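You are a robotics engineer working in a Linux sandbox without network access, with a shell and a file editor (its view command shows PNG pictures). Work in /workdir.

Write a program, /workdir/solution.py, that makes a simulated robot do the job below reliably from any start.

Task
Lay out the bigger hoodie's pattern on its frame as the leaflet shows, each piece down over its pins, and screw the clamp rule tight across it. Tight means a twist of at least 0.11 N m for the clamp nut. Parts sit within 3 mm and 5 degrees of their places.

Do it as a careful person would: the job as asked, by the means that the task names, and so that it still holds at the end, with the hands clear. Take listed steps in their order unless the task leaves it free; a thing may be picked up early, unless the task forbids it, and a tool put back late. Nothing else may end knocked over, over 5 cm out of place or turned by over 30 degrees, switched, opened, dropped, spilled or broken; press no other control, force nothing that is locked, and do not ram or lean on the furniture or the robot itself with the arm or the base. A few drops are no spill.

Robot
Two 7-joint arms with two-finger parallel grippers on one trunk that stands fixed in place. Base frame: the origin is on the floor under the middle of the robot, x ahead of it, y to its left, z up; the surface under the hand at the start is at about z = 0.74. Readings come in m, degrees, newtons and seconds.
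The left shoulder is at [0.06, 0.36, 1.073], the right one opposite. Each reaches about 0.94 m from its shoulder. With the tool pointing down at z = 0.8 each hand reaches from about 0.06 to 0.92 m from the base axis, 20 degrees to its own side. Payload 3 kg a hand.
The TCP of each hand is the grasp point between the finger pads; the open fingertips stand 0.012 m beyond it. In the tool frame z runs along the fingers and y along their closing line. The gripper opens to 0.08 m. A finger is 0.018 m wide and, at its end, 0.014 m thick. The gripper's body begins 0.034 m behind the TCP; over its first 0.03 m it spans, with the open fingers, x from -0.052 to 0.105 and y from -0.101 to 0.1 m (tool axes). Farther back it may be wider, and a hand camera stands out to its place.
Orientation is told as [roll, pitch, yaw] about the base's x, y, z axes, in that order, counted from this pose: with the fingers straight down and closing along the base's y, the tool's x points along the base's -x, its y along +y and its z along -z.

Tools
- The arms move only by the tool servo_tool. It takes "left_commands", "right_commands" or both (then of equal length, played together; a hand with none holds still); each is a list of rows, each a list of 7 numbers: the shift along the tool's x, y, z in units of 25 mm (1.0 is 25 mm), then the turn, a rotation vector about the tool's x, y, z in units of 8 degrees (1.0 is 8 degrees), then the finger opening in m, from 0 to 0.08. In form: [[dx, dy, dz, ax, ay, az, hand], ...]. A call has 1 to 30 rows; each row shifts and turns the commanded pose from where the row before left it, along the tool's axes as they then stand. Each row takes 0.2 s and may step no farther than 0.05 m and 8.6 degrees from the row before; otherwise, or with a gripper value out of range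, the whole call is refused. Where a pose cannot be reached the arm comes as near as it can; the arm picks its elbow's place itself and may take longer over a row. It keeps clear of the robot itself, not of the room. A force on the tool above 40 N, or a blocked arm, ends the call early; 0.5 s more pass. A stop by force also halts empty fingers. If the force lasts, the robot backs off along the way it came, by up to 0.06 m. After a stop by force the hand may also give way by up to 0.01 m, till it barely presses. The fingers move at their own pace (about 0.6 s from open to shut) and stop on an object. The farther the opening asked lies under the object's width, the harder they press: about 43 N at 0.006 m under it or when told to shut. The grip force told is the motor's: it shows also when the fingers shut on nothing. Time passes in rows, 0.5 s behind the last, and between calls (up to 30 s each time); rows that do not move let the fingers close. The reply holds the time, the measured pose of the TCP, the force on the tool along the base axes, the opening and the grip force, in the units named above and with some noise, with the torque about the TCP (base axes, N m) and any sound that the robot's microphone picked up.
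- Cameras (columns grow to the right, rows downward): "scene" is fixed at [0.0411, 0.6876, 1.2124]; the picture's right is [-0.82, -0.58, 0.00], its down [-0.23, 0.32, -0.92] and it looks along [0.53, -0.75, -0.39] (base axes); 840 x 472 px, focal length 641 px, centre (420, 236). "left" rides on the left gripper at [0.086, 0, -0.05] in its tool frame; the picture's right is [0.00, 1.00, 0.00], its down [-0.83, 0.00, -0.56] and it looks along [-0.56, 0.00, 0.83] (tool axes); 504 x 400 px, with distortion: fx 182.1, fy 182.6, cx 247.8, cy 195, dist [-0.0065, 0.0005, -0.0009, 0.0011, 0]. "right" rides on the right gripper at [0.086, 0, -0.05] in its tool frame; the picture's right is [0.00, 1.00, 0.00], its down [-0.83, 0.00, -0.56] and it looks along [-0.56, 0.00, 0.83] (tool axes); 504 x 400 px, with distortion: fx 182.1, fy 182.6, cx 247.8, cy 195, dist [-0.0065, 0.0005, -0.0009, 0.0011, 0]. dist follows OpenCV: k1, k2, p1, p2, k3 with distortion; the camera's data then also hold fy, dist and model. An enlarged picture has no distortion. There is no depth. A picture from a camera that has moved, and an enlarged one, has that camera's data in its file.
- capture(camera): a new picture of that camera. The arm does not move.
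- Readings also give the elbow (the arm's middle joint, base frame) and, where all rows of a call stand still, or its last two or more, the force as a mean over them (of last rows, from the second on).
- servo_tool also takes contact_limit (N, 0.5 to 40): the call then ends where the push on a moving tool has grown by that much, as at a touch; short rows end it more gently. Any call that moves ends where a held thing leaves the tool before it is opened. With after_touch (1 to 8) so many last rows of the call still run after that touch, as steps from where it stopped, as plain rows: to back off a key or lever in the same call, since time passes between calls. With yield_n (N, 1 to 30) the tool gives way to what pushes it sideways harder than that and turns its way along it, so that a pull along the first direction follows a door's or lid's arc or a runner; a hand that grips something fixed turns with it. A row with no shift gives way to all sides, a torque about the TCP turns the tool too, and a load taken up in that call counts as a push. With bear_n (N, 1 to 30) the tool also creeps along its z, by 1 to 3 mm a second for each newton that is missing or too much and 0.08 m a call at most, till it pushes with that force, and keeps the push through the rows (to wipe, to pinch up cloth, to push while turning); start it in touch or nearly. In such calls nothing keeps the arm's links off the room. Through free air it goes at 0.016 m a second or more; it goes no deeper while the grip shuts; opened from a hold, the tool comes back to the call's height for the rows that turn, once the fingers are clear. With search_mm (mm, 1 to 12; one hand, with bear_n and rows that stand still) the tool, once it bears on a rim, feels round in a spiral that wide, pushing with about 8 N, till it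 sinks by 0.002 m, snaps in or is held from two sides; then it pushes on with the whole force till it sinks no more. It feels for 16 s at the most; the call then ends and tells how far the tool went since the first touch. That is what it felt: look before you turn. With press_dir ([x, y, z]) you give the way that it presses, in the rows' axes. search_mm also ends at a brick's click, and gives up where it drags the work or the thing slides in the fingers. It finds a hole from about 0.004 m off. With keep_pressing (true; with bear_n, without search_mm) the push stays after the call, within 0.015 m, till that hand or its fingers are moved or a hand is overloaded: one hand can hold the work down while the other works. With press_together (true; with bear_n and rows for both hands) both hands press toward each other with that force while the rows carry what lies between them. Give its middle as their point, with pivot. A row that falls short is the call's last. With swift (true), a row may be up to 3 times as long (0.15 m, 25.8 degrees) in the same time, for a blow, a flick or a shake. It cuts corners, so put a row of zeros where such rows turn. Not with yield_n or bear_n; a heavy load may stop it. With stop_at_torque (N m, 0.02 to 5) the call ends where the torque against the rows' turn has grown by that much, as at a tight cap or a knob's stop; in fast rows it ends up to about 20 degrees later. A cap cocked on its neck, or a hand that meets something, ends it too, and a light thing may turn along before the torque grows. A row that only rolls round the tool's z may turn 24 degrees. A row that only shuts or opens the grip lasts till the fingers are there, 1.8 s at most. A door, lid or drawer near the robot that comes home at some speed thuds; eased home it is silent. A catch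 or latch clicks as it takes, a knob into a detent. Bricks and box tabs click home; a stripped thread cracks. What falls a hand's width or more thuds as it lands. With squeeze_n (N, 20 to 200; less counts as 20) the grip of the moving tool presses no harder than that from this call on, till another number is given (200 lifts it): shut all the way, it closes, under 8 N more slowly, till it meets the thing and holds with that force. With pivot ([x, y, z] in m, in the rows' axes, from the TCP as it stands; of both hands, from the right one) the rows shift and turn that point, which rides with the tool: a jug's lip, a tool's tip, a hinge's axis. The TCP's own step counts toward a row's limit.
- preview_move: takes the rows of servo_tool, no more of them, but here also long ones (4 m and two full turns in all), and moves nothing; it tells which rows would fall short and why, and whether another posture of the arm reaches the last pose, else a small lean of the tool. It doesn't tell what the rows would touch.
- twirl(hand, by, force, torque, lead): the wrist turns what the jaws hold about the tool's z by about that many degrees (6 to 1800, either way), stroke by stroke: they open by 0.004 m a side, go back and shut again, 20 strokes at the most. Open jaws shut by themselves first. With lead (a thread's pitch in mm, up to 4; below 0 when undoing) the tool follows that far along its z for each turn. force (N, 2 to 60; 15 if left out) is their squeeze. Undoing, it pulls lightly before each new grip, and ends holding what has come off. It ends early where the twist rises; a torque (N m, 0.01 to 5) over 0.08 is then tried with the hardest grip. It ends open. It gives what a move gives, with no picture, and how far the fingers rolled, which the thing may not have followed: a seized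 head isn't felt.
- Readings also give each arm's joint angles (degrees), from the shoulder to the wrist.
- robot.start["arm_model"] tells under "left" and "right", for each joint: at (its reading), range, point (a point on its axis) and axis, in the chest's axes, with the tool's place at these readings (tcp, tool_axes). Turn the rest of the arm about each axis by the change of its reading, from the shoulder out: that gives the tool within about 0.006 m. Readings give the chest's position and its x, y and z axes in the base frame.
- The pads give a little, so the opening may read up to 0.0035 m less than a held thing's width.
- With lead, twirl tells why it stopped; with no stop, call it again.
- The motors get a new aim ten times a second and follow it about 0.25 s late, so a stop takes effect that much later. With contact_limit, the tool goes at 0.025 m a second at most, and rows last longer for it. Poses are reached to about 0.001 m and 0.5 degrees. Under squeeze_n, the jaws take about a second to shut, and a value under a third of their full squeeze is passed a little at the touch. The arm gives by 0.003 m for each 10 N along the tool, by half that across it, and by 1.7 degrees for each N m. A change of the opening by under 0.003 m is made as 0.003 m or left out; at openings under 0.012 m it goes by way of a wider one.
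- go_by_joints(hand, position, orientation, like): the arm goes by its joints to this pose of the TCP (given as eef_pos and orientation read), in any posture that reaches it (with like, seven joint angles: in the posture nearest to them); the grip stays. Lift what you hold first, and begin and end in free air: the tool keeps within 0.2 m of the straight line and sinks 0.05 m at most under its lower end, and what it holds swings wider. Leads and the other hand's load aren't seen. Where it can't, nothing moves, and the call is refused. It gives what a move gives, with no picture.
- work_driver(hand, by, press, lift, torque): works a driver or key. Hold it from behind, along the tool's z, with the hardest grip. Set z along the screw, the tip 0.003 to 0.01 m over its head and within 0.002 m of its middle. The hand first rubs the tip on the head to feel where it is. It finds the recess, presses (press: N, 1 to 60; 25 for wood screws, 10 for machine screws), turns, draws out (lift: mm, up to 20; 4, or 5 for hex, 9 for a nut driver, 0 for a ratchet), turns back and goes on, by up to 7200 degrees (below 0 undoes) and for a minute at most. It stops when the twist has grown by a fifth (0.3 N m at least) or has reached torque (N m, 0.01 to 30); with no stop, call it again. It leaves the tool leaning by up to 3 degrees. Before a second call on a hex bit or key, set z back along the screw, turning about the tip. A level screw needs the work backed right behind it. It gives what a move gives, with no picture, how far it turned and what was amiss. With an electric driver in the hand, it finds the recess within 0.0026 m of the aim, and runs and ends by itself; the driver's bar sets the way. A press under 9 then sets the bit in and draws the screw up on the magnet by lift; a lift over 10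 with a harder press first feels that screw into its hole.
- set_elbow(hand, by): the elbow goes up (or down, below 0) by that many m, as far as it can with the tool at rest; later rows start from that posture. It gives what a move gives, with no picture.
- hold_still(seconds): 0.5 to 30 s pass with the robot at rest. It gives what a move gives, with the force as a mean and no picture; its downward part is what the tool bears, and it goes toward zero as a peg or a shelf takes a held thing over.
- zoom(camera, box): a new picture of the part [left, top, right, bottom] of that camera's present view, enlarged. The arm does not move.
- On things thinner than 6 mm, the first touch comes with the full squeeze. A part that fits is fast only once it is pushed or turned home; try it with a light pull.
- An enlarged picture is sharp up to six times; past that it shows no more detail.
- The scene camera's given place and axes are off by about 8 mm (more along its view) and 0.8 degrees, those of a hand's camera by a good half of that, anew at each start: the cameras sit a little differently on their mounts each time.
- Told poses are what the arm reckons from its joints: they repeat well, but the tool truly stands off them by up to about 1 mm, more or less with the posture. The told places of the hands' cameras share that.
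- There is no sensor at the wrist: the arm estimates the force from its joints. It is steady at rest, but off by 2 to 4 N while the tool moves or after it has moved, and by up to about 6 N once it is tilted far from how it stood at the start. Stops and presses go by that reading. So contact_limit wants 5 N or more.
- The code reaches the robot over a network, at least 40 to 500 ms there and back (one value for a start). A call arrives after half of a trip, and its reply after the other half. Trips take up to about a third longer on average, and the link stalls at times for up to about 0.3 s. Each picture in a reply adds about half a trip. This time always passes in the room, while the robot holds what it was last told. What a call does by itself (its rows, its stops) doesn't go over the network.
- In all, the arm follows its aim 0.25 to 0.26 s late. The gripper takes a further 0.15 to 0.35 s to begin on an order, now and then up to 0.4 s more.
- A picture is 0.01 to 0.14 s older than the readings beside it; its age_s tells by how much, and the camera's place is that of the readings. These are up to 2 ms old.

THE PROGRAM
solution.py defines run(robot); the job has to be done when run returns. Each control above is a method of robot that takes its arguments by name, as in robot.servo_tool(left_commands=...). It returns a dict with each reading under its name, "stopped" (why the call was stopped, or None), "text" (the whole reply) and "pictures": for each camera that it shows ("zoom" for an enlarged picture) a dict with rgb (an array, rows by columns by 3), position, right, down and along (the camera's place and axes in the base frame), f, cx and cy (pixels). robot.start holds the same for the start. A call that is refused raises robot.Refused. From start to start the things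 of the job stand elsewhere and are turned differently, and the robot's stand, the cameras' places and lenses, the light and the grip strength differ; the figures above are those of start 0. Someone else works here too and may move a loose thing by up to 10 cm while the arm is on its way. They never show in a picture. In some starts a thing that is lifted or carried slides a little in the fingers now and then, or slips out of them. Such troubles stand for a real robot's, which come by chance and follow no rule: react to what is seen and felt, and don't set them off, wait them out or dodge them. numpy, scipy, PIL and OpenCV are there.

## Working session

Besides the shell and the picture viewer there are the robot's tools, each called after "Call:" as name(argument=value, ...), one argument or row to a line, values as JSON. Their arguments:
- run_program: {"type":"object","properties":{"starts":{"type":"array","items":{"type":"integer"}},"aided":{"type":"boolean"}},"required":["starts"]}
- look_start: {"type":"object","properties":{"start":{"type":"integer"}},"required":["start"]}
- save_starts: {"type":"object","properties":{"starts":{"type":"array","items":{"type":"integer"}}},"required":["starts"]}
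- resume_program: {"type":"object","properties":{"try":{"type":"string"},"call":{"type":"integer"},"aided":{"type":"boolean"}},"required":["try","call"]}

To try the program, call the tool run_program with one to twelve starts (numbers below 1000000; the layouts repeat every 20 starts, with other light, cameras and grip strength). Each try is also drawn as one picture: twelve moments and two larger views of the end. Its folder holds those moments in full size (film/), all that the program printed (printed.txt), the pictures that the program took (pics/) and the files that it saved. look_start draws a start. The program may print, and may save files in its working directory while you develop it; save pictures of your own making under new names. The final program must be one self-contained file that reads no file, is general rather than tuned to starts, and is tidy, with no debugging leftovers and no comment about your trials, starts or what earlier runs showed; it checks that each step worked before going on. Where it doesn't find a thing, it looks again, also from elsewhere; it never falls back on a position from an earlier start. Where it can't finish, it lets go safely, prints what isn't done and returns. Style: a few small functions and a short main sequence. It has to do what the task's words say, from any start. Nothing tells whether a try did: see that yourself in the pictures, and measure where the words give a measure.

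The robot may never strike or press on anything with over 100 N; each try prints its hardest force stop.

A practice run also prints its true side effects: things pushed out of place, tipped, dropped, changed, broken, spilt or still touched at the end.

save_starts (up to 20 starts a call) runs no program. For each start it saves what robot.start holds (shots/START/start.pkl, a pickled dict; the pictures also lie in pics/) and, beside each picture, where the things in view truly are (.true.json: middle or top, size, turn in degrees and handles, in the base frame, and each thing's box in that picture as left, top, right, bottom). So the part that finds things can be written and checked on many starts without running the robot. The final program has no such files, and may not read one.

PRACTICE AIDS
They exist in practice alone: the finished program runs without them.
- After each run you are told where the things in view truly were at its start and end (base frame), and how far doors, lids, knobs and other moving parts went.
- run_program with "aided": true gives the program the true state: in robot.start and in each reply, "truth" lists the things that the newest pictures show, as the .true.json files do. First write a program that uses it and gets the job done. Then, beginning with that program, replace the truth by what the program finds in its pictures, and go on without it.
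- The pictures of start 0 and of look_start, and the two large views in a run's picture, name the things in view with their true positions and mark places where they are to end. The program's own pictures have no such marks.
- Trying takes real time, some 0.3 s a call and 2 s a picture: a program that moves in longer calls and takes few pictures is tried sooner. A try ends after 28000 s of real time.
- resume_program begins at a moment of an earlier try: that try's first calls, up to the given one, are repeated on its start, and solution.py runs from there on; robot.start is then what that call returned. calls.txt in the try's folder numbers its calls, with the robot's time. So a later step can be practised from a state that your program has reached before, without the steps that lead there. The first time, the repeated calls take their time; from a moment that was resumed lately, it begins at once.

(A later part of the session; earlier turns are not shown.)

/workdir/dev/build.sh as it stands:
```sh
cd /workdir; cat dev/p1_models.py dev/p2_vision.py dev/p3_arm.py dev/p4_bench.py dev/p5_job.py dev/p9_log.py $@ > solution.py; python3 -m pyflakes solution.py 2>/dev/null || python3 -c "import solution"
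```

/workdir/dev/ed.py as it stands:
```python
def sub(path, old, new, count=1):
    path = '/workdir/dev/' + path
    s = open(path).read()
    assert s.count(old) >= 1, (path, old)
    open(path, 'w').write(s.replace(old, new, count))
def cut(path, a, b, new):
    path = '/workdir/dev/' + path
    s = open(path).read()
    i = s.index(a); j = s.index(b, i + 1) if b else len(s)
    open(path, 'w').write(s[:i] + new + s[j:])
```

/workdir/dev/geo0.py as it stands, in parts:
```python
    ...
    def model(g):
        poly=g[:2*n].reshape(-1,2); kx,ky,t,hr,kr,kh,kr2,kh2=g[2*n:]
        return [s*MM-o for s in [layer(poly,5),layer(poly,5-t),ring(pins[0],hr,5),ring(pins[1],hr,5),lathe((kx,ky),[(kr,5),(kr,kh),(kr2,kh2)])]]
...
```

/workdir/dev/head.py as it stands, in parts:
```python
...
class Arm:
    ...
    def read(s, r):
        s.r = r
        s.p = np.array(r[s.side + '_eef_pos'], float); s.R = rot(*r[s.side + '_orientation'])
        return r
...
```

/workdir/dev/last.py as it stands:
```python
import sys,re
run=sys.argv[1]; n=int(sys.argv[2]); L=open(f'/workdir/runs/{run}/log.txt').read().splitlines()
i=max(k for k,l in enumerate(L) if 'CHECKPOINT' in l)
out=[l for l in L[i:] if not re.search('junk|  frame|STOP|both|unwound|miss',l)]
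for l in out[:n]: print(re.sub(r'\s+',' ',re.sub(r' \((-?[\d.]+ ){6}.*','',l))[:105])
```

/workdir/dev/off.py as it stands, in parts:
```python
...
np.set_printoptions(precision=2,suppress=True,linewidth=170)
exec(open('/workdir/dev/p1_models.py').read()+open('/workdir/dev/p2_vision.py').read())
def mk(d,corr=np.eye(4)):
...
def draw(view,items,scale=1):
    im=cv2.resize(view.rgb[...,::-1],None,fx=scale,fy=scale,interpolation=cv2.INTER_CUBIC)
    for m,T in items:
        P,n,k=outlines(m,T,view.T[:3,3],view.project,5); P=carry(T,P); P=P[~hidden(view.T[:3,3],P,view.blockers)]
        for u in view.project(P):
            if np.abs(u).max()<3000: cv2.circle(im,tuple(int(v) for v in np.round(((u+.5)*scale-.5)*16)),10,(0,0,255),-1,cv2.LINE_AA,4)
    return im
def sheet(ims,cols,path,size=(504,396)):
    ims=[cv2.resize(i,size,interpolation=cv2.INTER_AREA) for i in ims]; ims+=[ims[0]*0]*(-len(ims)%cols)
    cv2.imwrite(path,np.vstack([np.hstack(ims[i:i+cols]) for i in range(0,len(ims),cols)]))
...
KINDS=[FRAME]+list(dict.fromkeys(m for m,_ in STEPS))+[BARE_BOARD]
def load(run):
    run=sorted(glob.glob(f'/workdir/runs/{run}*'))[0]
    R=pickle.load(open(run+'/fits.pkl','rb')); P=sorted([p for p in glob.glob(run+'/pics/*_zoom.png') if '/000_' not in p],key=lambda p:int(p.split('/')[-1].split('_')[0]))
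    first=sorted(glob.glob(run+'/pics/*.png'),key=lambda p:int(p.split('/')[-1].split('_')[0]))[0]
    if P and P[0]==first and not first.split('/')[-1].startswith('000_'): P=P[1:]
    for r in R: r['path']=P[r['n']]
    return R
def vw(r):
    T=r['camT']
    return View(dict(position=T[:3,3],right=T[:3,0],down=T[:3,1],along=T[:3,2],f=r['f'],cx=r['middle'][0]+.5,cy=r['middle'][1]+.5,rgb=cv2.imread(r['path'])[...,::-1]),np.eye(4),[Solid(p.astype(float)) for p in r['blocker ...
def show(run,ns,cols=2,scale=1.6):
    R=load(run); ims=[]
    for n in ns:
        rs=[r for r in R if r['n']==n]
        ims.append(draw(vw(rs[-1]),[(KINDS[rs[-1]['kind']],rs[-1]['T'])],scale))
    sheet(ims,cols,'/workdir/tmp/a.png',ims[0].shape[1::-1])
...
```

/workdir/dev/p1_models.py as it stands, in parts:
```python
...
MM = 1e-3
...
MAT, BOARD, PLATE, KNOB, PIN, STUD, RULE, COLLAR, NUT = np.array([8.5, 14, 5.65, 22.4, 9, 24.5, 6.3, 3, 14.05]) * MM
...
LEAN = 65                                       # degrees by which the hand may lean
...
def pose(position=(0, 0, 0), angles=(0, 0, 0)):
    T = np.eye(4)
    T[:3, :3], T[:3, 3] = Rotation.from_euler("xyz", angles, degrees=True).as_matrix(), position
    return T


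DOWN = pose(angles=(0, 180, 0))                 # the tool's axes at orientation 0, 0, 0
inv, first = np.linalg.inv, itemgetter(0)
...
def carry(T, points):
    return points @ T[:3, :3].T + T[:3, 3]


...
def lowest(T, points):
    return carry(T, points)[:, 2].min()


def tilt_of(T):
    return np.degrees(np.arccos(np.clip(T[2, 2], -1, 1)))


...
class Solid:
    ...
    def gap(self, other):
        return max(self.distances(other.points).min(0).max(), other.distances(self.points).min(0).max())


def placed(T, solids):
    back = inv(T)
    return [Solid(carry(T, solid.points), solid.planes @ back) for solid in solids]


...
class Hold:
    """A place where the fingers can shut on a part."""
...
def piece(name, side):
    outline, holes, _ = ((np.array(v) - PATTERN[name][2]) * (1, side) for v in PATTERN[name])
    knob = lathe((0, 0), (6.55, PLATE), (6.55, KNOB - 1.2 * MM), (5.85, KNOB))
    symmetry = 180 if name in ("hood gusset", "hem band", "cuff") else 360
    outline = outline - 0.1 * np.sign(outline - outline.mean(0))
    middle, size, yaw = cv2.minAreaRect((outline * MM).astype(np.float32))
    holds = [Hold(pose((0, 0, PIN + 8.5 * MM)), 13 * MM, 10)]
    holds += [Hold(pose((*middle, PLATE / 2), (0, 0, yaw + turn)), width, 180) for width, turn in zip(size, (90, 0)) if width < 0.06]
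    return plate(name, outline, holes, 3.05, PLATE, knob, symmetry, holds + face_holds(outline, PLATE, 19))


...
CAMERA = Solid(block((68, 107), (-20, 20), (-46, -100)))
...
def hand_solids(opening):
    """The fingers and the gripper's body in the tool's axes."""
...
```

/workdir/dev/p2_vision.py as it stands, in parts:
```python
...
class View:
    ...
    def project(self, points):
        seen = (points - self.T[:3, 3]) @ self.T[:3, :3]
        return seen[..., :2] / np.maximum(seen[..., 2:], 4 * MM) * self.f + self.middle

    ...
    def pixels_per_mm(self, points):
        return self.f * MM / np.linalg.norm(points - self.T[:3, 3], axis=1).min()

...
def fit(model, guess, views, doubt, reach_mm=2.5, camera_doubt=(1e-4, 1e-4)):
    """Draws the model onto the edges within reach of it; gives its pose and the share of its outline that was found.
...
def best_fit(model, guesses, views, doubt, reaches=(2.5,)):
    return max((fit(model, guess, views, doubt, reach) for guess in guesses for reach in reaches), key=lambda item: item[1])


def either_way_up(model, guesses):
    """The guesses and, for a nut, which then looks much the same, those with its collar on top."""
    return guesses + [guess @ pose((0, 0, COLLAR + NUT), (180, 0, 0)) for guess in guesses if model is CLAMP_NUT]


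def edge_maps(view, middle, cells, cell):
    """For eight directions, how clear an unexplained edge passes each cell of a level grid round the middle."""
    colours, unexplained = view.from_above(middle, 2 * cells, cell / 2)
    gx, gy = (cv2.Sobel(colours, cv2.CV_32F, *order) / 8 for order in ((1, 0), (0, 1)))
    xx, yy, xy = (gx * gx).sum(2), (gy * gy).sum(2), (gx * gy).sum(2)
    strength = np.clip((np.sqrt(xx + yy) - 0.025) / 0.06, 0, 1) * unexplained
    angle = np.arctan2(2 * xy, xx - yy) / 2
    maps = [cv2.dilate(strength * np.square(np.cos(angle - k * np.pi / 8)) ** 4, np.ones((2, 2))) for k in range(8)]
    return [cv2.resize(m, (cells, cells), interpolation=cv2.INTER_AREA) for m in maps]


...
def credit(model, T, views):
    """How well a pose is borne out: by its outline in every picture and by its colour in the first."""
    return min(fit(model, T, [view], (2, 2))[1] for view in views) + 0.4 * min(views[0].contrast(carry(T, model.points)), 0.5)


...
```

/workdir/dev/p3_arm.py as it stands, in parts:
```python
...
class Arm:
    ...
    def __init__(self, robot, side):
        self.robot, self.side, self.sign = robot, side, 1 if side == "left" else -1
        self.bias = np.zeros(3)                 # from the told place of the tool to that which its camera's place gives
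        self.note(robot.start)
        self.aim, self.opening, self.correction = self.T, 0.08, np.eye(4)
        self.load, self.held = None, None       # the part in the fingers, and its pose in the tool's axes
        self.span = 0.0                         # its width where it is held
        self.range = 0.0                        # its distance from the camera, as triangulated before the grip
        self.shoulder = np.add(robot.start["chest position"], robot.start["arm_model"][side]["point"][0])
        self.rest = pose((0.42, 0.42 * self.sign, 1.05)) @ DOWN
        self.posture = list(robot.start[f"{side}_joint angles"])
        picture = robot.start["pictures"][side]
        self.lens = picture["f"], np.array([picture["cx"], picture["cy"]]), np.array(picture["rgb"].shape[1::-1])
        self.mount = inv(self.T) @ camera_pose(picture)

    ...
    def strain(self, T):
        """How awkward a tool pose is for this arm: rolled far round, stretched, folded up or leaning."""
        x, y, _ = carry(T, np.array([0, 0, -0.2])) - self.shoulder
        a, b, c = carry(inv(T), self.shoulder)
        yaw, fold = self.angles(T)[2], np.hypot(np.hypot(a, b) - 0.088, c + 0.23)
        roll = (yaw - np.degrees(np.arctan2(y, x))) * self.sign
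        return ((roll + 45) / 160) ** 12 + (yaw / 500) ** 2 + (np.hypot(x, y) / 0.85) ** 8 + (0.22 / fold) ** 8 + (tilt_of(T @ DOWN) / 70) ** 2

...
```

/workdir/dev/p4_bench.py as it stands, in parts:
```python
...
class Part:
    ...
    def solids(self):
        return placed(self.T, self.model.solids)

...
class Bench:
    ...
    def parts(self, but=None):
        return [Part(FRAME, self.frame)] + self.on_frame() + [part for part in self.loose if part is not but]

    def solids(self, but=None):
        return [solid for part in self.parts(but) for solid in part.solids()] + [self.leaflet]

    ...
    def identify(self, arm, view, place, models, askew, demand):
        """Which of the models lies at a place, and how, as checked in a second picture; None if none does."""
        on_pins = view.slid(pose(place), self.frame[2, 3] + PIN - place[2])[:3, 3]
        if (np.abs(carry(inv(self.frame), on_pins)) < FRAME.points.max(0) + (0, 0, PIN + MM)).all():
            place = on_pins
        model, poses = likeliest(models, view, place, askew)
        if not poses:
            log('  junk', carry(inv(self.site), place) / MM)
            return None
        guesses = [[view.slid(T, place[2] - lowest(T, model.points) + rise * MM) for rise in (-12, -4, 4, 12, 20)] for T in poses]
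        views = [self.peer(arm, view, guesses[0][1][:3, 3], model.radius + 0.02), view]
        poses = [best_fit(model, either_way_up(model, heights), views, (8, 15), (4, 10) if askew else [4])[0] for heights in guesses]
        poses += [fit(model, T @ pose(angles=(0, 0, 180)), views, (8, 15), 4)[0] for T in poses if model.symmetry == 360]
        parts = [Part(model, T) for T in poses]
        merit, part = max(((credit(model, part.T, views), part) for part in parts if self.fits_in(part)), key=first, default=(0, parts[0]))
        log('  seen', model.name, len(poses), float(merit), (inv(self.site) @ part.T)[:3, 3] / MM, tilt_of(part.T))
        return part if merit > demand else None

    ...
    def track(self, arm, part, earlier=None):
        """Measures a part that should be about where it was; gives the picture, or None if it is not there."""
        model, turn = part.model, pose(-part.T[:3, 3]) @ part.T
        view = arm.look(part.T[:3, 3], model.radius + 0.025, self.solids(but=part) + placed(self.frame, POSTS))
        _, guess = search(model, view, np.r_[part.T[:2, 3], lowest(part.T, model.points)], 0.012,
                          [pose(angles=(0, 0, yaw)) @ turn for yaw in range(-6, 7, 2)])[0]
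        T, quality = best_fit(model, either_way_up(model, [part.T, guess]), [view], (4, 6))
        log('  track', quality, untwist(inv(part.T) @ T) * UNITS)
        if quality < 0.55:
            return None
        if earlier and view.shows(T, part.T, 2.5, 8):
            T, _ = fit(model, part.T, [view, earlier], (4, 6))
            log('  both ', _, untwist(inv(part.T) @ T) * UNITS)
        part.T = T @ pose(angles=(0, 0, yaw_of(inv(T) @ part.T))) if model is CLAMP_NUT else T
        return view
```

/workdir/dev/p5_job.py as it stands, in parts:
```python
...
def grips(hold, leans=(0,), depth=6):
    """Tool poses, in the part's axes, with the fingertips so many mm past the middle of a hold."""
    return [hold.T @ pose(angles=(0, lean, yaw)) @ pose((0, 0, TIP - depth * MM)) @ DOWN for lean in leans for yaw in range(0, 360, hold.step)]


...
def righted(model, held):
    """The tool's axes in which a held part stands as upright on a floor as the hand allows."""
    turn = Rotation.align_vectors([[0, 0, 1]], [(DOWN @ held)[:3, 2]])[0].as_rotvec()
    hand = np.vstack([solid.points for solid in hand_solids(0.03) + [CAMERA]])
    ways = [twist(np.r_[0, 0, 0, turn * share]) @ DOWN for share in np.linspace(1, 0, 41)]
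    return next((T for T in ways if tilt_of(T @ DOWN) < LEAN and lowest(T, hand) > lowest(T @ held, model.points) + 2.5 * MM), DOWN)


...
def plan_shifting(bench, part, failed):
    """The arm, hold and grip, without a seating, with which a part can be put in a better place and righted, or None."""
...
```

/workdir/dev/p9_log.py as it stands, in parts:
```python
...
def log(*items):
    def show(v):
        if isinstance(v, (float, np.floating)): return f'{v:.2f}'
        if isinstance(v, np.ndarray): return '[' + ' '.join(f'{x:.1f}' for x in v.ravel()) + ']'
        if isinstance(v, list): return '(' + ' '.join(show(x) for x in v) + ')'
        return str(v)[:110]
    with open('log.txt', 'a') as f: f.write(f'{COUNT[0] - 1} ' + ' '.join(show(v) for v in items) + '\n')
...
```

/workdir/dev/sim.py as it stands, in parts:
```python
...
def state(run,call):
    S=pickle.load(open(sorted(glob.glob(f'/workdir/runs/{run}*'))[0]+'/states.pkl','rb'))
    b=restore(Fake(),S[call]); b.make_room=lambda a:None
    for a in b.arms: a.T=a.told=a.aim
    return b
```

View /workdir/runs/027_start32/film.png

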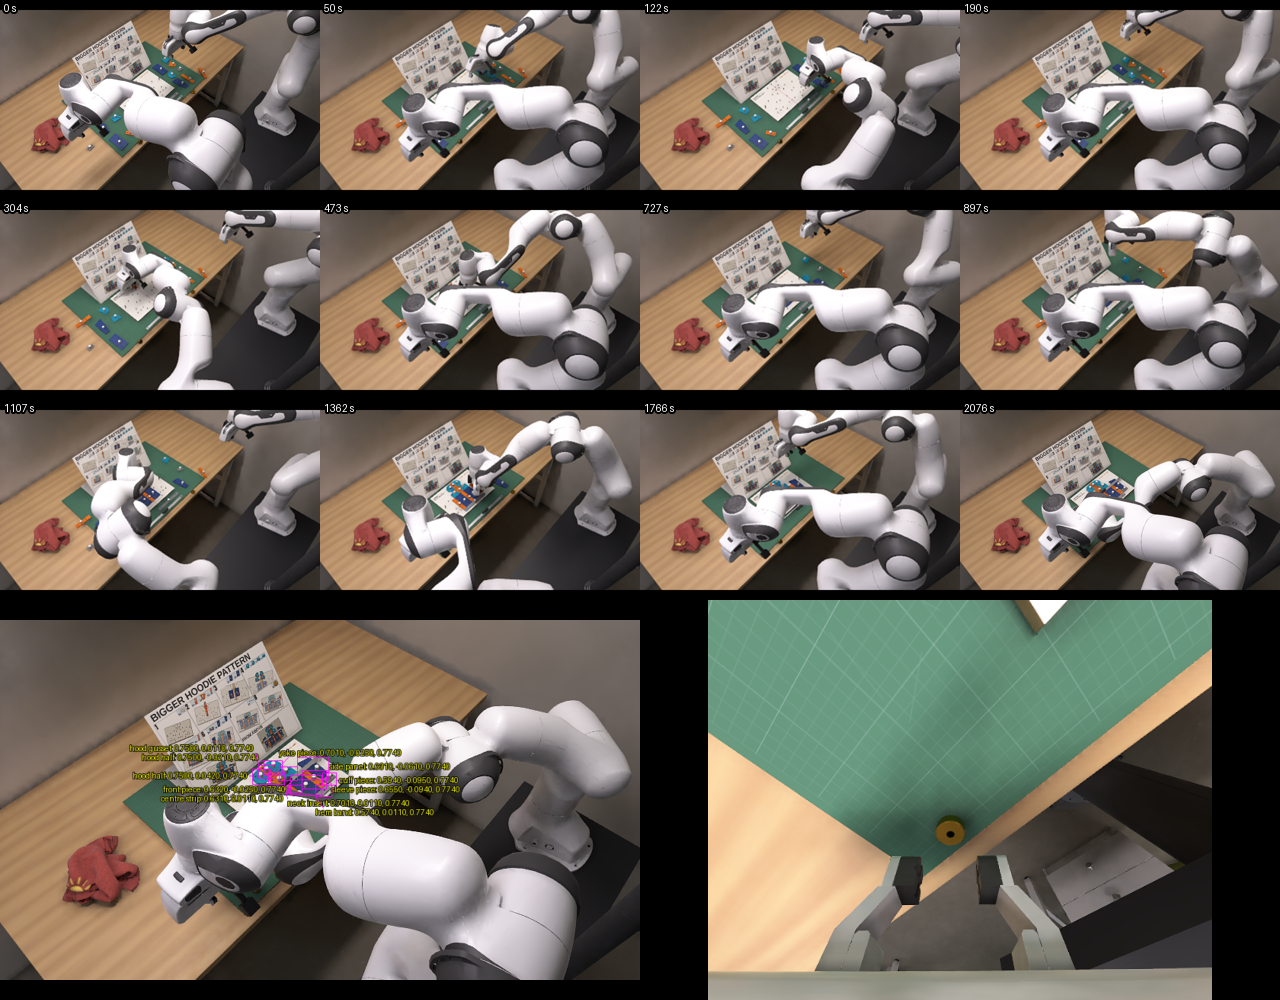

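```bash
cd /workdir; python3 dev/last.py 027_start28 130 | cut -c1-90
```

```text
418 CHECKPOINT 18 call 1284
418 clamp nut 1713.80
418 plan 1.23 left ([9.6 -3.5 -9.4])
419 track 0.97 [0.6 -0.7 -1.0 -2.4 0.1 -1.4]
420 track 0.99 [-0.1 0.0 0.1 -0.3 0.7 -2.0]
420 width 23.20 25.10
420 plan 0.83 left ([0.1 37.3 -180.0])
420 move failed left False [22.1 -3.8 -48.9 14.6 -6.1 -24.4]
420 move failed left False [-0.1 -0.3 36.1 -0.0 -0.0 0.0]
421 track 0.28 [-3.1 1.5 -1.8 -2.5 9.5 -3.6]
421 move failed left False [92.4 -676.6 224.0 -40.7 8.0 146.5]
421 move failed left False [-113.5 -5.7 193.0 -0.0 -0.0 0.0]
421 move failed left False [-113.4 -5.8 193.1 -0.0 -0.0 0.0]
421 move failed left False [92.4 -676.6 224.0 -40.7 8.0 146.5]
421 move failed left False [-113.5 -5.8 193.0 -0.0 -0.0 0.0]
422 move failed left False [63.1 -473.2 156.2 -20.7 13.6 104.3]
422 move failed left False [-57.1 -4.1 145.0 0.1 0.1 0.1]
424 seen clamp nut 1 0.79 [-175.6 -244.1 -17.0] 0.96
426 seen clamp nut 2 0.71 [-175.8 -244.4 -16.8] 0.99
429 seen clamp nut 1 0.81 [-175.8 -244.1 -16.7] 1.03
431 seen clamp nut 4 0.68 [-175.5 -244.0 -17.0] 1.12
433 seen clamp nut 1 0.85 [-113.9 -144.6 -4.1] 100.10
443 seen clamp nut 1 0.00 [81.8 -120.3 35.6] 65.38
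453 seen clamp nut 2 0.45 [93.2 118.1 14.0] 105.80
465 seen clamp nut 1 0.86 [-175.6 -244.0 -16.6] 1.28
465 clamp nut 1877.90
465 plan 1.12 left ([0.2 1.3 -83.6] [0.2 0.2 -19.6])
466 track 0.73 [1.0 -0.1 16.9 178.9 -0.1 -0.5]
467 track 0.80 [-0.0 0.0 17.5 -179.5 -0.5 0.9]
468 clamp nut 1896.30
468 plan 1.55 left ([-0.0 0.8 -113.6] [0.3 0.2 -19.7])
469 track 0.79 [0.4 0.6 0.5 -0.3 0.1 -0.1]
470 track 0.92 [-0.3 -0.6 16.4 179.4 -0.7 -0.5]
471 track 0.72 [0.1 -0.3 -0.7 0.4 0.1 0.6]
474 seen clamp nut 1 0.81 [-175.8 -244.2 -16.9] 1.08
476 seen clamp nut 4 0.71 [-175.5 -244.1 -17.1] 1.09
478 seen clamp nut 1 0.00 [-237.7 -266.7 12.4] 80.48
480 seen clamp nut 1 0.82 [-175.7 -244.3 -16.9] 1.03
482 seen clamp nut 4 0.72 [-175.9 -244.4 -16.9] 0.85
502 seen clamp nut 2 0.35 [92.0 112.4 22.7] 111.46
513 seen clamp nut 1 0.90 [-175.8 -244.2 -16.8] 0.98
513 clamp nut 2026.90
513 plan 1.24 left ([0.5 0.8 -52.6] [0.2 0.2 -19.7])
514 track 0.78 [0.6 0.0 0.1 -0.4 0.1 -0.8]
515 track 0.88 [0.5 -0.5 16.4 179.3 -0.7 0.5]
516 track 0.76 [-0.4 -0.7 16.5 -179.5 -1.6 -0.5]
520 seen clamp nut 3 0.00 [-267.7 -234.2 2.7] 58.42
521 seen clamp nut 1 0.86 [-176.1 -244.2 -16.9] 0.98
521 clamp nut 2059.10
521 plan 1.32 left ([1.0 0.1 -3.9] [0.2 0.2 -29.7])
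522 track 0.81 [1.4 -0.3 0.1 -1.1 0.7 0.6]
523 track 0.91 [-0.3 -0.3 16.7 -179.8 -0.6 -0.4]
524 track 0.81 [-0.1 -0.1 17.0 179.8 -0.9 0.6]
528 seen clamp nut 2 0.00 [-237.3 -221.7 11.6] 80.06
529 seen clamp nut 1 0.86 [-175.7 -244.3 -16.8] 1.04
529 clamp nut 2089.50
529 plan 1.35 left ([-0.8 0.7 -143.4] [0.3 0.2 -19.7])
530 track 0.82 [1.6 -0.2 0.3 -0.8 -0.4 -0.1]
531 track 0.91 [-0.7 -0.2 16.2 179.6 -8.1 -0.5]
532 track 0.78 [0.6 -0.2 16.6 -179.9 0.6 0.8]
536 seen clamp nut 2 0.08 [-271.0 -227.6 -19.0] 55.32
537 seen clamp nut 1 0.84 [-175.6 -244.1 -16.8] 1.10
539 seen clamp nut 4 0.72 [-175.5 -244.1 -17.1] 1.07
541 seen clamp nut 1 0.00 [-237.7 -267.9 12.1] 80.28
543 seen clamp nut 1 0.82 [-175.8 -244.1 -17.2] 1.04
545 seen clamp nut 4 0.73 [-175.5 -244.1 -16.9] 1.11
547 seen clamp nut 1 0.86 [-116.9 -130.1 4.9] 105.21
547 clamp nut 2152.10
547 plan 1.81 left ([5.8 -35.1 -1.8])
548 track 0.27 [-8.4 5.3 0.4 -4.8 -4.5 0.5]
549 track 0.25 [-8.1 7.7 -4.1 -1.0 -7.6 -0.2]
554 seen clamp nut 1 0.82 [-175.4 -244.2 -16.8] 0.94
556 seen clamp nut 3 0.74 [-175.8 -244.2 -17.0] 1.19
567 seen clamp nut 1 0.00 [81.6 -121.8 36.0] 65.59
573 seen clamp nut 4 0.44 [92.9 125.5 17.4] 106.47
590 seen clamp nut 1 0.88 [-175.6 -244.3 -16.9] 1.10
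590 clamp nut 2285.50
590 plan 1.49 left ([-1.1 0.0 -173.4] [0.2 0.2 -19.6])
591 track 0.79 [1.6 -0.3 0.2 -1.1 -0.8 -0.2]
592 track 0.88 [-0.4 0.1 16.6 -179.9 0.5 1.2]
593 track 0.78 [0.5 -0.1 -0.2 0.1 0.3 2.3]
596 seen clamp nut 1 0.89 [-175.7 -244.2 -17.0] 1.00
596 clamp nut 2313.90
596 plan 1.62 left ([0.9 -0.3 21.4] [0.2 0.2 -19.7])
597 track 0.76 [0.4 -1.1 0.1 -1.5 0.9 -0.4]
598 track 0.92 [0.3 0.1 17.0 -179.8 0.3 -0.9]
599 track 0.77 [-0.3 -0.1 17.0 -180.0 -0.7 -1.0]
603 seen clamp nut 2 0.07 [-272.7 -228.1 -17.1] 59.89
604 seen clamp nut 1 0.86 [-175.8 -244.2 -17.0] 0.93
604 clamp nut 2346.10
604 plan 1.59 left ([-0.8 -0.5 -204.2] [0.2 0.2 -19.7])
605 track 0.77 [1.7 -0.1 17.7 178.6 -8.2 1.5]
606 track 0.80 [-0.1 -0.0 0.5 0.1 -0.4 4.0]
609 seen clamp nut 1 0.82 [-176.1 -243.9 -17.0] 1.04
611 seen clamp nut 4 0.72 [-175.6 -244.2 -16.7] 1.14
613 seen clamp nut 1 0.00 [-237.6 -255.6 12.8] 79.90
615 seen clamp nut 1 0.84 [-176.0 -244.3 -17.2] 0.90
617 seen clamp nut 3 0.73 [-175.5 -244.2 -17.0] 0.90
629 seen clamp nut 1 0.77 [95.2 -140.4 5.4] 65.38
638 seen clamp nut 1 0.41 [90.9 128.0 20.1] 110.24
649 seen clamp nut 1 0.92 [-175.3 -244.0 -16.6] 1.15
649 clamp nut 2483.90
649 plan 1.39 left ([-0.6 -1.0 -238.3] [0.3 0.1 -9.6])
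650 track 0.71 [0.9 -1.0 17.2 178.3 0.5 -0.8]
651 track 0.76 [-0.1 -0.1 17.6 179.9 0.7 -0.2]
655 seen clamp nut 3 0.07 [-273.1 -226.8 -18.9] 60.12
656 seen clamp nut 1 0.88 [-175.8 -244.3 -16.9] 0.88
656 clamp nut 2518.70
656 plan 2.26 left ([0.2 0.9 -82.9] [0.2 0.2 -19.7])
657 track 0.81 [1.2 0.1 -0.2 -0.4 0.1 -1.2]
658 track 0.91 [-0.1 -0.2 16.8 179.4 -2.0 -0.0]
659 track 0.75 [0.1 -0.2 -0.6 0.4 -0.2 2.0]
663 seen clamp nut 3 0.00 [-268.1 -229.6 -5.4] 61.99
664 seen clamp nut 1 0.84 [-176.1 -244.4 -16.9] 0.91
666 seen clamp nut 4 0.75 [-175.6 -244.5 -17.1] 0.89
668 seen clamp nut 2 0.00 [-256.3 -252.6 11.7] 96.66
670 seen clamp nut 1 0.84 [-176.0 -244.3 -16.9] 0.97
672 seen clamp nut 4 0.75 [-175.8 -244.2 -16.7] 0.97
674 seen clamp nut 1 0.85 [-117.0 -129.8 4.7] 105.00
693 seen clamp nut 3 0.37 [93.7 109.4 11.8] 105.83
704 seen clamp nut 1 0.87 [-175.5 -244.6 -16.9] 0.91
704 clamp nut 2660.90
704 plan 2.28 left ([0.4 0.8 -53.6] [0.2 0.2 -19.7])
705 track 0.76 [0.6 0.2 0.2 -0.4 0.0 0.0]
706 track 0.91 [0.1 -0.1 16.5 179.3 0.3 0.4]
707 track 0.76 [-0.3 -0.6 16.6 -179.4 0.9 -0.3]
711 seen clamp nut 4 0.22 [-222.6 -219.5 -1.8] 101.74
712 seen clamp nut 1 0.88 [-175.6 -244.0 -16.9] 0.96
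712 clamp nut 2693.10
712 plan 2.33 left ([-0.3 0.9 -113.4] [0.2 0.2 -19.7])
```

```bash
cd /workdir && cat dev/sim.py dev/t24.py; cd dev && python3 -c "
from off import *
show('027_start27',[156,157],2,1.2)"
```

```text
# offline bench from a saved state (no robot)
import sys,glob,pickle,time; sys.path.insert(0,'/workdir/dev')
import numpy as np
np.set_printoptions(precision=2,suppress=True,linewidth=170)
exec(''.join(open(f'/workdir/dev/{n}.py').read() for n in ['p1_models','p2_vision','p3_arm','p4_bench','p5_job','p9_log']))
def log(*a): print(*a)
class Fake:
    Refused=Exception
    def __init__(s):
        s.start=pickle.load(open('/workdir/shots/0/start.pkl','rb'))
    def hold_still(s,**k): return s.start
    def preview_move(s,**k): return {'text':''}
def state(run,call):
    S=pickle.load(open(sorted(glob.glob(f'/workdir/runs/{run}*'))[0]+'/states.pkl','rb'))
    b=restore(Fake(),S[call]); b.make_room=lambda a:None
    for a in b.arms: a.T=a.told=a.aim
    return b
exec(open('/workdir/dev/sim.py').read())
b=state('025_start15',633)
def rests(model):
    H=Solid(model.points); out=[]
    for n in H.planes:
        up=-n[:3]
        if up[2]<0.3 and all(up@u<0.97 for u in out): out.append(up)
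    return out
for model in [CLAMP_NUT]+[STEPS[i][0] for i in (0,1,5,7,12)]+[CLAMP_RULE]:
    seen=[]
    for up in rests(model):
        R=twist(np.r_[0,0,0,Rotation.align_vectors([[0,0,1]],[up])[0].as_rotvec()]); t=round(tilt_of(R))
        if any(abs(t-s)<12 for s in seen): continue
        seen.append(t)
        T=b.site@(pose((-0.16,0,-BOARD)) if model is CLAMP_RULE else pose((-0.05,-0.26,-BOARD),(0,0,20)))@raised(R,-lowest(R,model.points)); part=Part(model,T); b.loose=[part]
        t0=time.time(); log=lambda *a: globals().__setitem__('LAST',a); p=plan_shifting(b,part,[])
        print(model.name,t, None if p is None else (f'cost {LAST[1]:.1f}', 'hold',[h is p[1] for h in model.holds].index(True), 'tool tilt',round(tilt_of(T@p[2]@DOWN)),'left',round(tilt_of(righted(model,inv(p[2]))@inv(p[2])))), round(time.time()-t0,1))
```

View /workdir/tmp/a.png

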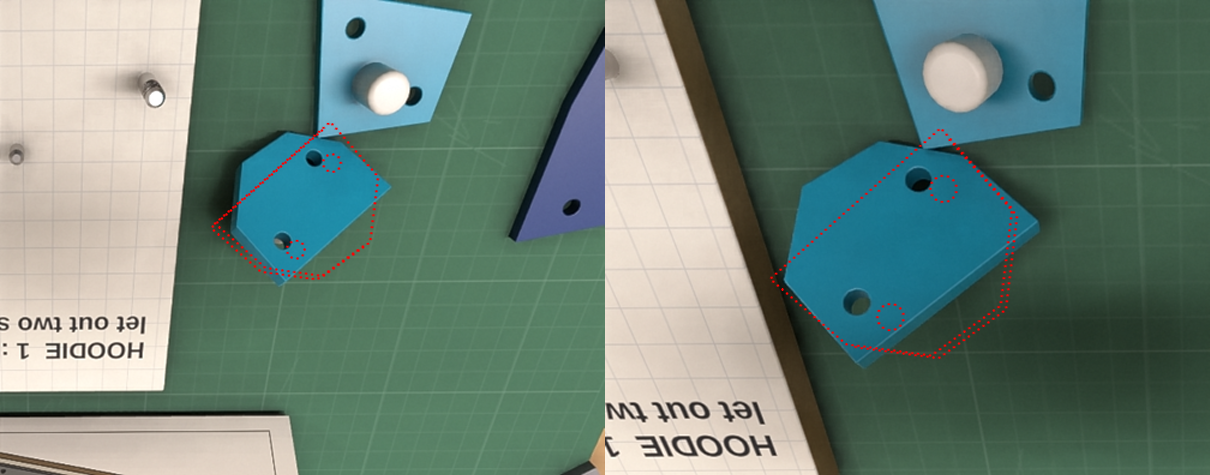

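```bash
cd /workdir/dev && cat > t27.py <<'E'
# nut: upright vs flipped, two-view fits of identify
from off import *
import re
def pairs(run):
    R=load(run); L=open(glob.glob(f'/workdir/runs/{run}')[0]+'/log.txt').read().splitlines()
    S=pickle.load(open(f'/workdir/runs/{run}/states.pkl','rb')); site=next(iter(S.values()))['site']
    for l in L:
        m=re.match(r'(\d+) +seen clamp nut \d ([\d.]+) \[(\S+) (\S+) (\S+)\] ([\d.]+)',l)
        if m and float(m[2])>0.78 and (float(m[6])<15 or float(m[6])>165):
            n=int(m[1]); rs=[r for r in R if len(r['ns'])==2 and r['ns'][0]==n]
            if not rs: continue
            best=max(rs,key=lambda r:r['q']); vs=[vw(next(r for r in rs if r['n']==k)) for k in best['ns']]
            yield n,site,best['T'],vs
for run,cap in [('027_start28',7),('027_start32',9),('027_start29',9),('027_start31',9),('025_start15',6),('025_start1',2),('025_start5',2),('025_start7',2)]:
    for i,(n,site,T,vs) in enumerate(pairs(run)):
        if i>=cap: break
        if tilt_of(T)>90: T=either_way_up(CLAMP_NUT,[T])[1]
        out=[]
        for G in either_way_up(CLAMP_NUT,[T]):
            U,q=fit(CLAMP_NUT,G,vs,(8,15),4)
            out.append(f'q {q:.2f} credit {credit(CLAMP_NUT,U,vs):.2f} low {(lowest(U,CLAMP_NUT.points)-site[2,3])/MM:6.1f} tilt {tilt_of(U):4.0f}')
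        print(run[4:],n,(inv(site)@T)[:2,3].round(3),' | '.join(out))
E
python3 t27.py
```

```text
start28 37 [-0.11  0.24] q 0.82 credit 1.01 low  -13.6 tilt    0 | q 0.26 credit 0.47 low  -12.6 tilt  162
start28 410 [-0.13  0.32] q 0.86 credit 0.96 low  -14.0 tilt    1 | q 0.34 credit 0.54 low  -16.5 tilt  155
start28 424 [-0.18 -0.24] q 0.72 credit 0.79 low  -17.2 tilt    1 | q 0.63 credit 0.54 low  -16.2 tilt  178
start28 429 [-0.18 -0.24] q 0.76 credit 0.83 low  -16.9 tilt    1 | q 0.63 credit 0.55 low  -15.9 tilt  178
start28 465 [-0.18 -0.24] q 0.75 credit 0.86 low  -16.8 tilt    1 | q 0.63 credit 0.90 low  -16.2 tilt  178
start28 474 [-0.18 -0.24] q 0.69 credit 0.81 low  -17.1 tilt    1 | q 0.64 credit 0.53 low  -16.3 tilt  178
start28 480 [-0.18 -0.24] q 0.72 credit 0.86 low  -17.1 tilt    1 | q 0.65 credit 0.55 low  -15.5 tilt  178
start32 42 [-0.21 -0.21] q 0.86 credit 0.97 low  -23.0 tilt    1 | q 0.30 credit 0.49 low  -16.8 tilt  169
start32 422 [-0.06  0.19] q 0.79 credit 0.91 low  -17.0 tilt    1 | q 0.71 credit 0.83 low  -14.3 tilt  179
start29 35 [-0.21  0.21] q 0.91 credit 1.09 low  -22.7 tilt    1 | q 0.33 credit 0.59 low  -21.0 tilt  177
start29 45 [-0.1  -0.39] q 0.97 credit 1.10 low  -22.7 tilt    0 | q 0.29 credit 0.49 low  -12.7 tilt  165
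start29 399 [-0.18  0.2 ] q 0.94 credit 1.09 low  -14.0 tilt    1 | q 0.27 credit 0.46 low  -13.5 tilt  173
start29 413 [-0.1  -0.39] q 0.95 credit 1.16 low  -22.6 tilt    0 | q 0.28 credit 0.44 low  -20.8 tilt  169
start31 23 [0.12 0.3 ] q 0.89 credit 0.97 low  -14.9 tilt    1 | q 0.34 credit 0.48 low   -3.6 tilt  163
start31 46 [-0.07 -0.45] q 0.92 credit 1.01 low  -22.6 tilt    0 | q 0.27 credit 0.53 low  -15.1 tilt  168
start31 285 [0.09 0.3 ] q 0.93 credit 1.01 low  -14.4 tilt    1 | q 0.27 credit 0.50 low   -8.8 tilt  166
```

```bash
cd /workdir/dev && cat > t28.py <<'E'
from off import *
R=load('027_start28'); ims=[]
for n in (465,467,470):
    rs=[r for r in R if r['n']==n and KINDS[r['kind']] is CLAMP_NUT and tilt_of(r['T'])>160]
    r=max(rs,key=lambda r:r['q']); v=vw(r); print(n,r['q'],len(r['ns']))
    c=v.project(r['T'][:3,3]); w=int(22*v.pixels_per_mm(r['T'][None,:3,3]))
    for items in ([],[(CLAMP_NUT,r['T'])]):
        im=draw(v,items,3); x,y=(c*3).astype(int); ims.append(im[max(y-3*w,0):y+3*w,max(x-3*w,0):x+3*w])
sheet(ims[0::2]+ims[1::2],3,'/workdir/tmp/a.png',(400,400))
E
python3 t28.py
```

```text
465 0.6324064786271498 2
467 0.715368230884292 1
470 0.9211878258549169 1
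```

View /workdir/tmp/a.png

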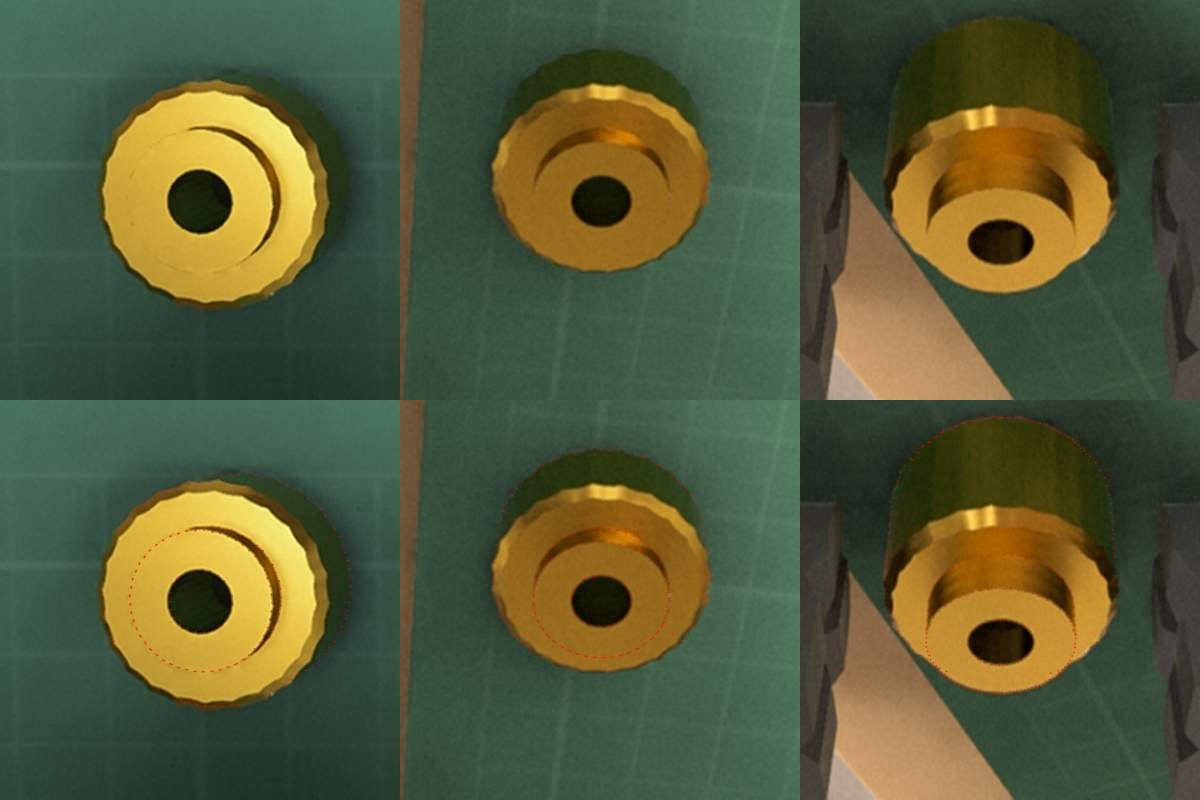

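```bash
cd /workdir/dev && cat > e27.py <<'E'
from ed import *
cut('p2_vision.py','def either_way_up','def edge_maps','''def fit_either_way_up(model, guesses, views, doubt):
    """A nut looks much the same with its collar on top, and is then favoured, as half of the collar shows no edge."""
    flipped = [guess @ pose((0, 0, COLLAR + NUT), (180, 0, 0)) for guess in guesses if model is CLAMP_NUT]
    return max((fit(model, guess, views, doubt) for guess in guesses + flipped), key=lambda item: item[1] * (1.3 if item[0][2, 2] < -0.8 else 1))


''')
sub('p4_bench.py','best_fit(model, either_way_up(model, heights), views,','best_fit(model, heights, views,')
sub('p4_bench.py','''        return part if merit > demand else None''','''        return Part(model, fit_either_way_up(model, [part.T], views, (8, 15))[0]) if merit > demand else None''')
sub('p4_bench.py','best_fit(model, either_way_up(model, [part.T, guess]), [view], (4, 6))','fit_either_way_up(model, [part.T, guess], [view], (4, 6))')
sub('p3_arm.py','pose((0.42, 0.42 * self.sign, 1.05))','pose((0.42, 0.6 * self.sign, 1.05))')
sub('p3_arm.py','''rolled far round, stretched, folded up or leaning."""''','''rolled far round, stretched, folded up, far across or leaning."""''')
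sub('p3_arm.py','''        return ((roll + 45) / 160) ** 12 + (yaw / 500) ** 2 + (np.hypot(x, y) / 0.85) ** 8 + (0.22 / fold) ** 8 + (tilt_of(T @ DOWN) / 70) ** 2''',
'''        return (((roll + 45) / 160) ** 12 + (yaw / 500) ** 2 + (np.hypot(x, y) / 0.85) ** 8 + (0.22 / fold) ** 8
                + (y / 0.66) ** 8 + (tilt_of(T @ DOWN) / 70) ** 2)''')
E
cat ed.py; python3 e27.py; cat > t29.py <<'E'
exec(open('/workdir/dev/sim.py').read())
R=pickle.load(open('/workdir/runs/027_start27/fits.pkl','rb'))
b=state('027_start27',418)
r=max((r for r in R if r['ns']==[157,156]),key=lambda r:r['q']); model=KINDS[r['kind']]
part=next(p for p in b.loose if p.model is model); part.T=r['T']; print(tilt_of(part.T),r['q'])
def tryit(tag):
    t0=time.time(); p=plan_shifting(b,part,[])
    print(tag, None if p is None else ('hold',[h is p[1] for h in model.holds].index(True), 'tool tilt',round(tilt_of(part.T@p[2]@DOWN)),'left',round(tilt_of(righted(model,inv(p[2]))@inv(p[2])))), round(time.time()-t0,1))
tryit('all')
near=sorted((p for p in b.loose if p is not part),key=lambda p:np.linalg.norm((p.T-part.T)[:3,3]))
for p in near[:3]:
    b.loose.remove(p); tryit(f'without {p.model.name} {np.linalg.norm((p.T-part.T)[:3,3]):.3f}')
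E
python3 t29.py
```

```text
def sub(path, old, new, count=1):
    path = '/workdir/dev/' + path
    s = open(path).read()
    assert s.count(old) >= 1, (path, old)
    open(path, 'w').write(s.replace(old, new, count))
def cut(path, a, b, new):
    path = '/workdir/dev/' + path
    s = open(path).read()
    i = s.index(a); j = s.index(b, i + 1) if b else len(s)
    open(path, 'w').write(s[:i] + new + s[j:])
139.42478511610145 0.9102029175878935
all None 1.8
without yoke 0.045 None 1.6
without sleeve 0.119 None 1.6
without cuff 0.205 None 1.6
```

```bash
cd /workdir/dev && cat > e28.py <<'E'
from ed import *
sub('p1_models.py','''    holds += [Hold(pose((*middle, PLATE / 2), (0, 0, yaw + turn)), width, 180) for width, turn in zip(size, (90, 0)) if width < 0.06]''',
'''    holds += [Hold(pose((*middle, PLATE / 2), (0, 0, yaw + turn)) @ pose((share * length, 0, 0)), width, 180)
              for width, length, turn in zip(size, size[::-1], (90, 0)) if width < 0.06 for share in (0, -0.3, 0.3)]''')
E
python3 e28.py; python3 t29.py; python3 t24.py
```

```text
139.42478511610145 0.9102029175878935
all None 2.1
without yoke 0.045 None 1.9
without sleeve 0.119 None 1.9
without cuff 0.205 None 1.9
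clamp nut 90 ('cost 1.5', 'hold', 0, 'tool tilt', 20, 'left', 18) 1.9
clamp nut 129 ('cost 4.0', 'hold', 0, 'tool tilt', 29, 'left', 48) 2.7
clamp nut 180 ('cost 10.1', 'hold', 1, 'tool tilt', 30, 'left', 97) 3.7
hood gusset 90 ('cost 0.9', 'hold', 2, 'tool tilt', 20, 'left', 18) 2.4
hood gusset 141 ('cost 2.8', 'hold', 2, 'tool tilt', 31, 'left', 47) 2.1
hood gusset 129 ('cost 3.7', 'hold', 7, 'tool tilt', 39, 'left', 56) 1.8
hood gusset 114 ('cost 2.5', 'hold', 6, 'tool tilt', 54, 'left', 38) 1.7
hood gusset 180 ('cost 7.3', 'hold', 2, 'tool tilt', 30, 'left', 86) 2.3
neck insert 90 ('cost 0.9', 'hold', 6, 'tool tilt', 20, 'left', 19) 2.4
neck insert 123 ('cost 1.9', 'hold', 6, 'tool tilt', 33, 'left', 34) 2.1
neck insert 180 ('cost 7.2', 'hold', 2, 'tool tilt', 30, 'left', 86) 2.3
neck insert 140 ('cost 2.8', 'hold', 3, 'tool tilt', 31, 'left', 47) 1.9
hood half 90 ('cost 0.8', 'hold', 2, 'tool tilt', 20, 'left', 18) 2.0
hood half 137 ('cost 2.2', 'hold', 2, 'tool tilt', 37, 'left', 38) 1.9
hood half 180 ('cost 7.2', 'hold', 5, 'tool tilt', 30, 'left', 86) 2.3
yoke 90 ('cost 0.9', 'hold', 6, 'tool tilt', 20, 'left', 19) 2.0
yoke 137 ('cost 2.7', 'hold', 6, 'tool tilt', 27, 'left', 47) 2.0
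yoke 149 ('cost 4.4', 'hold', 2, 'tool tilt', 38, 'left', 57) 1.7
yoke 180 ('cost 7.2', 'hold', 6, 'tool tilt', 30, 'left', 86) 2.1
yoke 123 ('cost 1.8', 'hold', 3, 'tool tilt', 37, 'left', 32) 1.9
cuff 90 ('cost 1.7', 'hold', 2, 'tool tilt', 30, 'left', 35) 1.7
cuff 106 ('cost 2.1', 'hold', 2, 'tool tilt', 26, 'left', 40) 1.7
cuff 120 ('cost 2.4', 'hold', 2, 'tool tilt', 31, 'left', 43) 1.8
cuff 132 ('cost 2.7', 'hold', 6, 'tool tilt', 37, 'left', 43) 1.8
cuff 180 ('cost 7.3', 'hold', 5, 'tool tilt', 30, 'left', 86) 2.2
clamp rule 90 ('cost 2.5', 'hold', 1, 'tool tilt', 10, 'left', 22) 0.8
clamp rule 135 None 0.5
clamp rule 174 None 0.3
```

```bash
cd /workdir/dev && cat > t30.py <<'E'
exec(open('/workdir/dev/sim.py').read())
R=pickle.load(open('/workdir/runs/027_start27/fits.pkl','rb'))
b=state('027_start27',418)
r=max((r for r in R if r['ns']==[157,156]),key=lambda r:r['q']); model=KINDS[r['kind']]
part=next(p for p in b.loose if p.model is model); part.T=r['T']
print(carry(inv(b.site)@part.T,model.shapes[1])/MM)
names=[];obs=[]
for p in b.parts(part):
    for s in p.solids(): names.append(p.model.name); obs.append(s)
for n,ss in [('leaflet',[b.leaflet]),('post',placed(b.frame,POSTS)),('ground',b.ground),('self',part.solids())]:
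    for s in ss: names.append(n); obs.append(s)
for hi,hold in enumerate(model.holds):
    best=[]
    for depth in (6,4,2):
        for g in grips(hold,range(-170,181,10),depth):
            T=part.T@g
            if tilt_of(T@DOWN)<LEAN:
                hand=placed(T,hand_solids(hold.width+9*MM)+[CAMERA])
                G=[(h.gap(o),names[i],j) for j,h in enumerate(hand) for i,o in enumerate(obs) if np.linalg.norm(h.middle-o.middle)<h.radius+o.radius]
                best.append((min(G),round(tilt_of(T@DOWN)),depth))
    print(hi,round(hold.width/MM),(inv(b.site)@part.T@hold.T)[:3,3]/MM,max(best) if best else None)
E
python3 t30.py
```

```text
[[ 32.05 226.87  -0.56]
 [ 19.18 209.75  -8.95]
 [ 15.66 190.22  -9.11]
 [ 23.28 174.06  -0.35]
 [ 40.24 171.08  14.4 ]
 [ 55.69 187.25  25.11]]
0 13 [ 46.3  192.9   -6.67] ((np.float64(-0.0023439476402047354), 'self', 5), 39, 2)
1 40 [ 33.28 193.78   1.53] ((np.float64(-0.003722822833764017), 'ground', 2), 26, 2)
2 40 [ 26.19 205.66  -6.17] ((np.float64(-0.011425452056643248), 'ground', 2), 26, 2)
3 40 [ 40.37 181.89   9.24] ((np.float64(-0.006061043317000581), 'frame', 2), 34, 4)
4 53 [ 33.28 193.78   1.53] ((np.float64(-0.010750993519389573), 'yoke', 2), 31, 2)
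5 53 [ 25.84 185.99  -3.62] ((np.float64(-0.013772623790737737), 'ground', 2), 29, 2)
6 53 [ 40.72 201.56   6.69] ((np.float64(-0.005690781542622703), 'yoke', 2), 31, 2)
7 6 [ 37.04 217.83   1.24] ((np.float64(-0.035170166488849186), 'ground', 6), 50, 2)
8 6 [ 54.06 189.31  19.72] ((np.float64(-0.03403832407364471), 'ground', 6), 64, 2)
9 6 [ 34.61 224.84  -1.82] ((np.float64(-0.03823830929692518), 'ground', 6), 50, 2)
```

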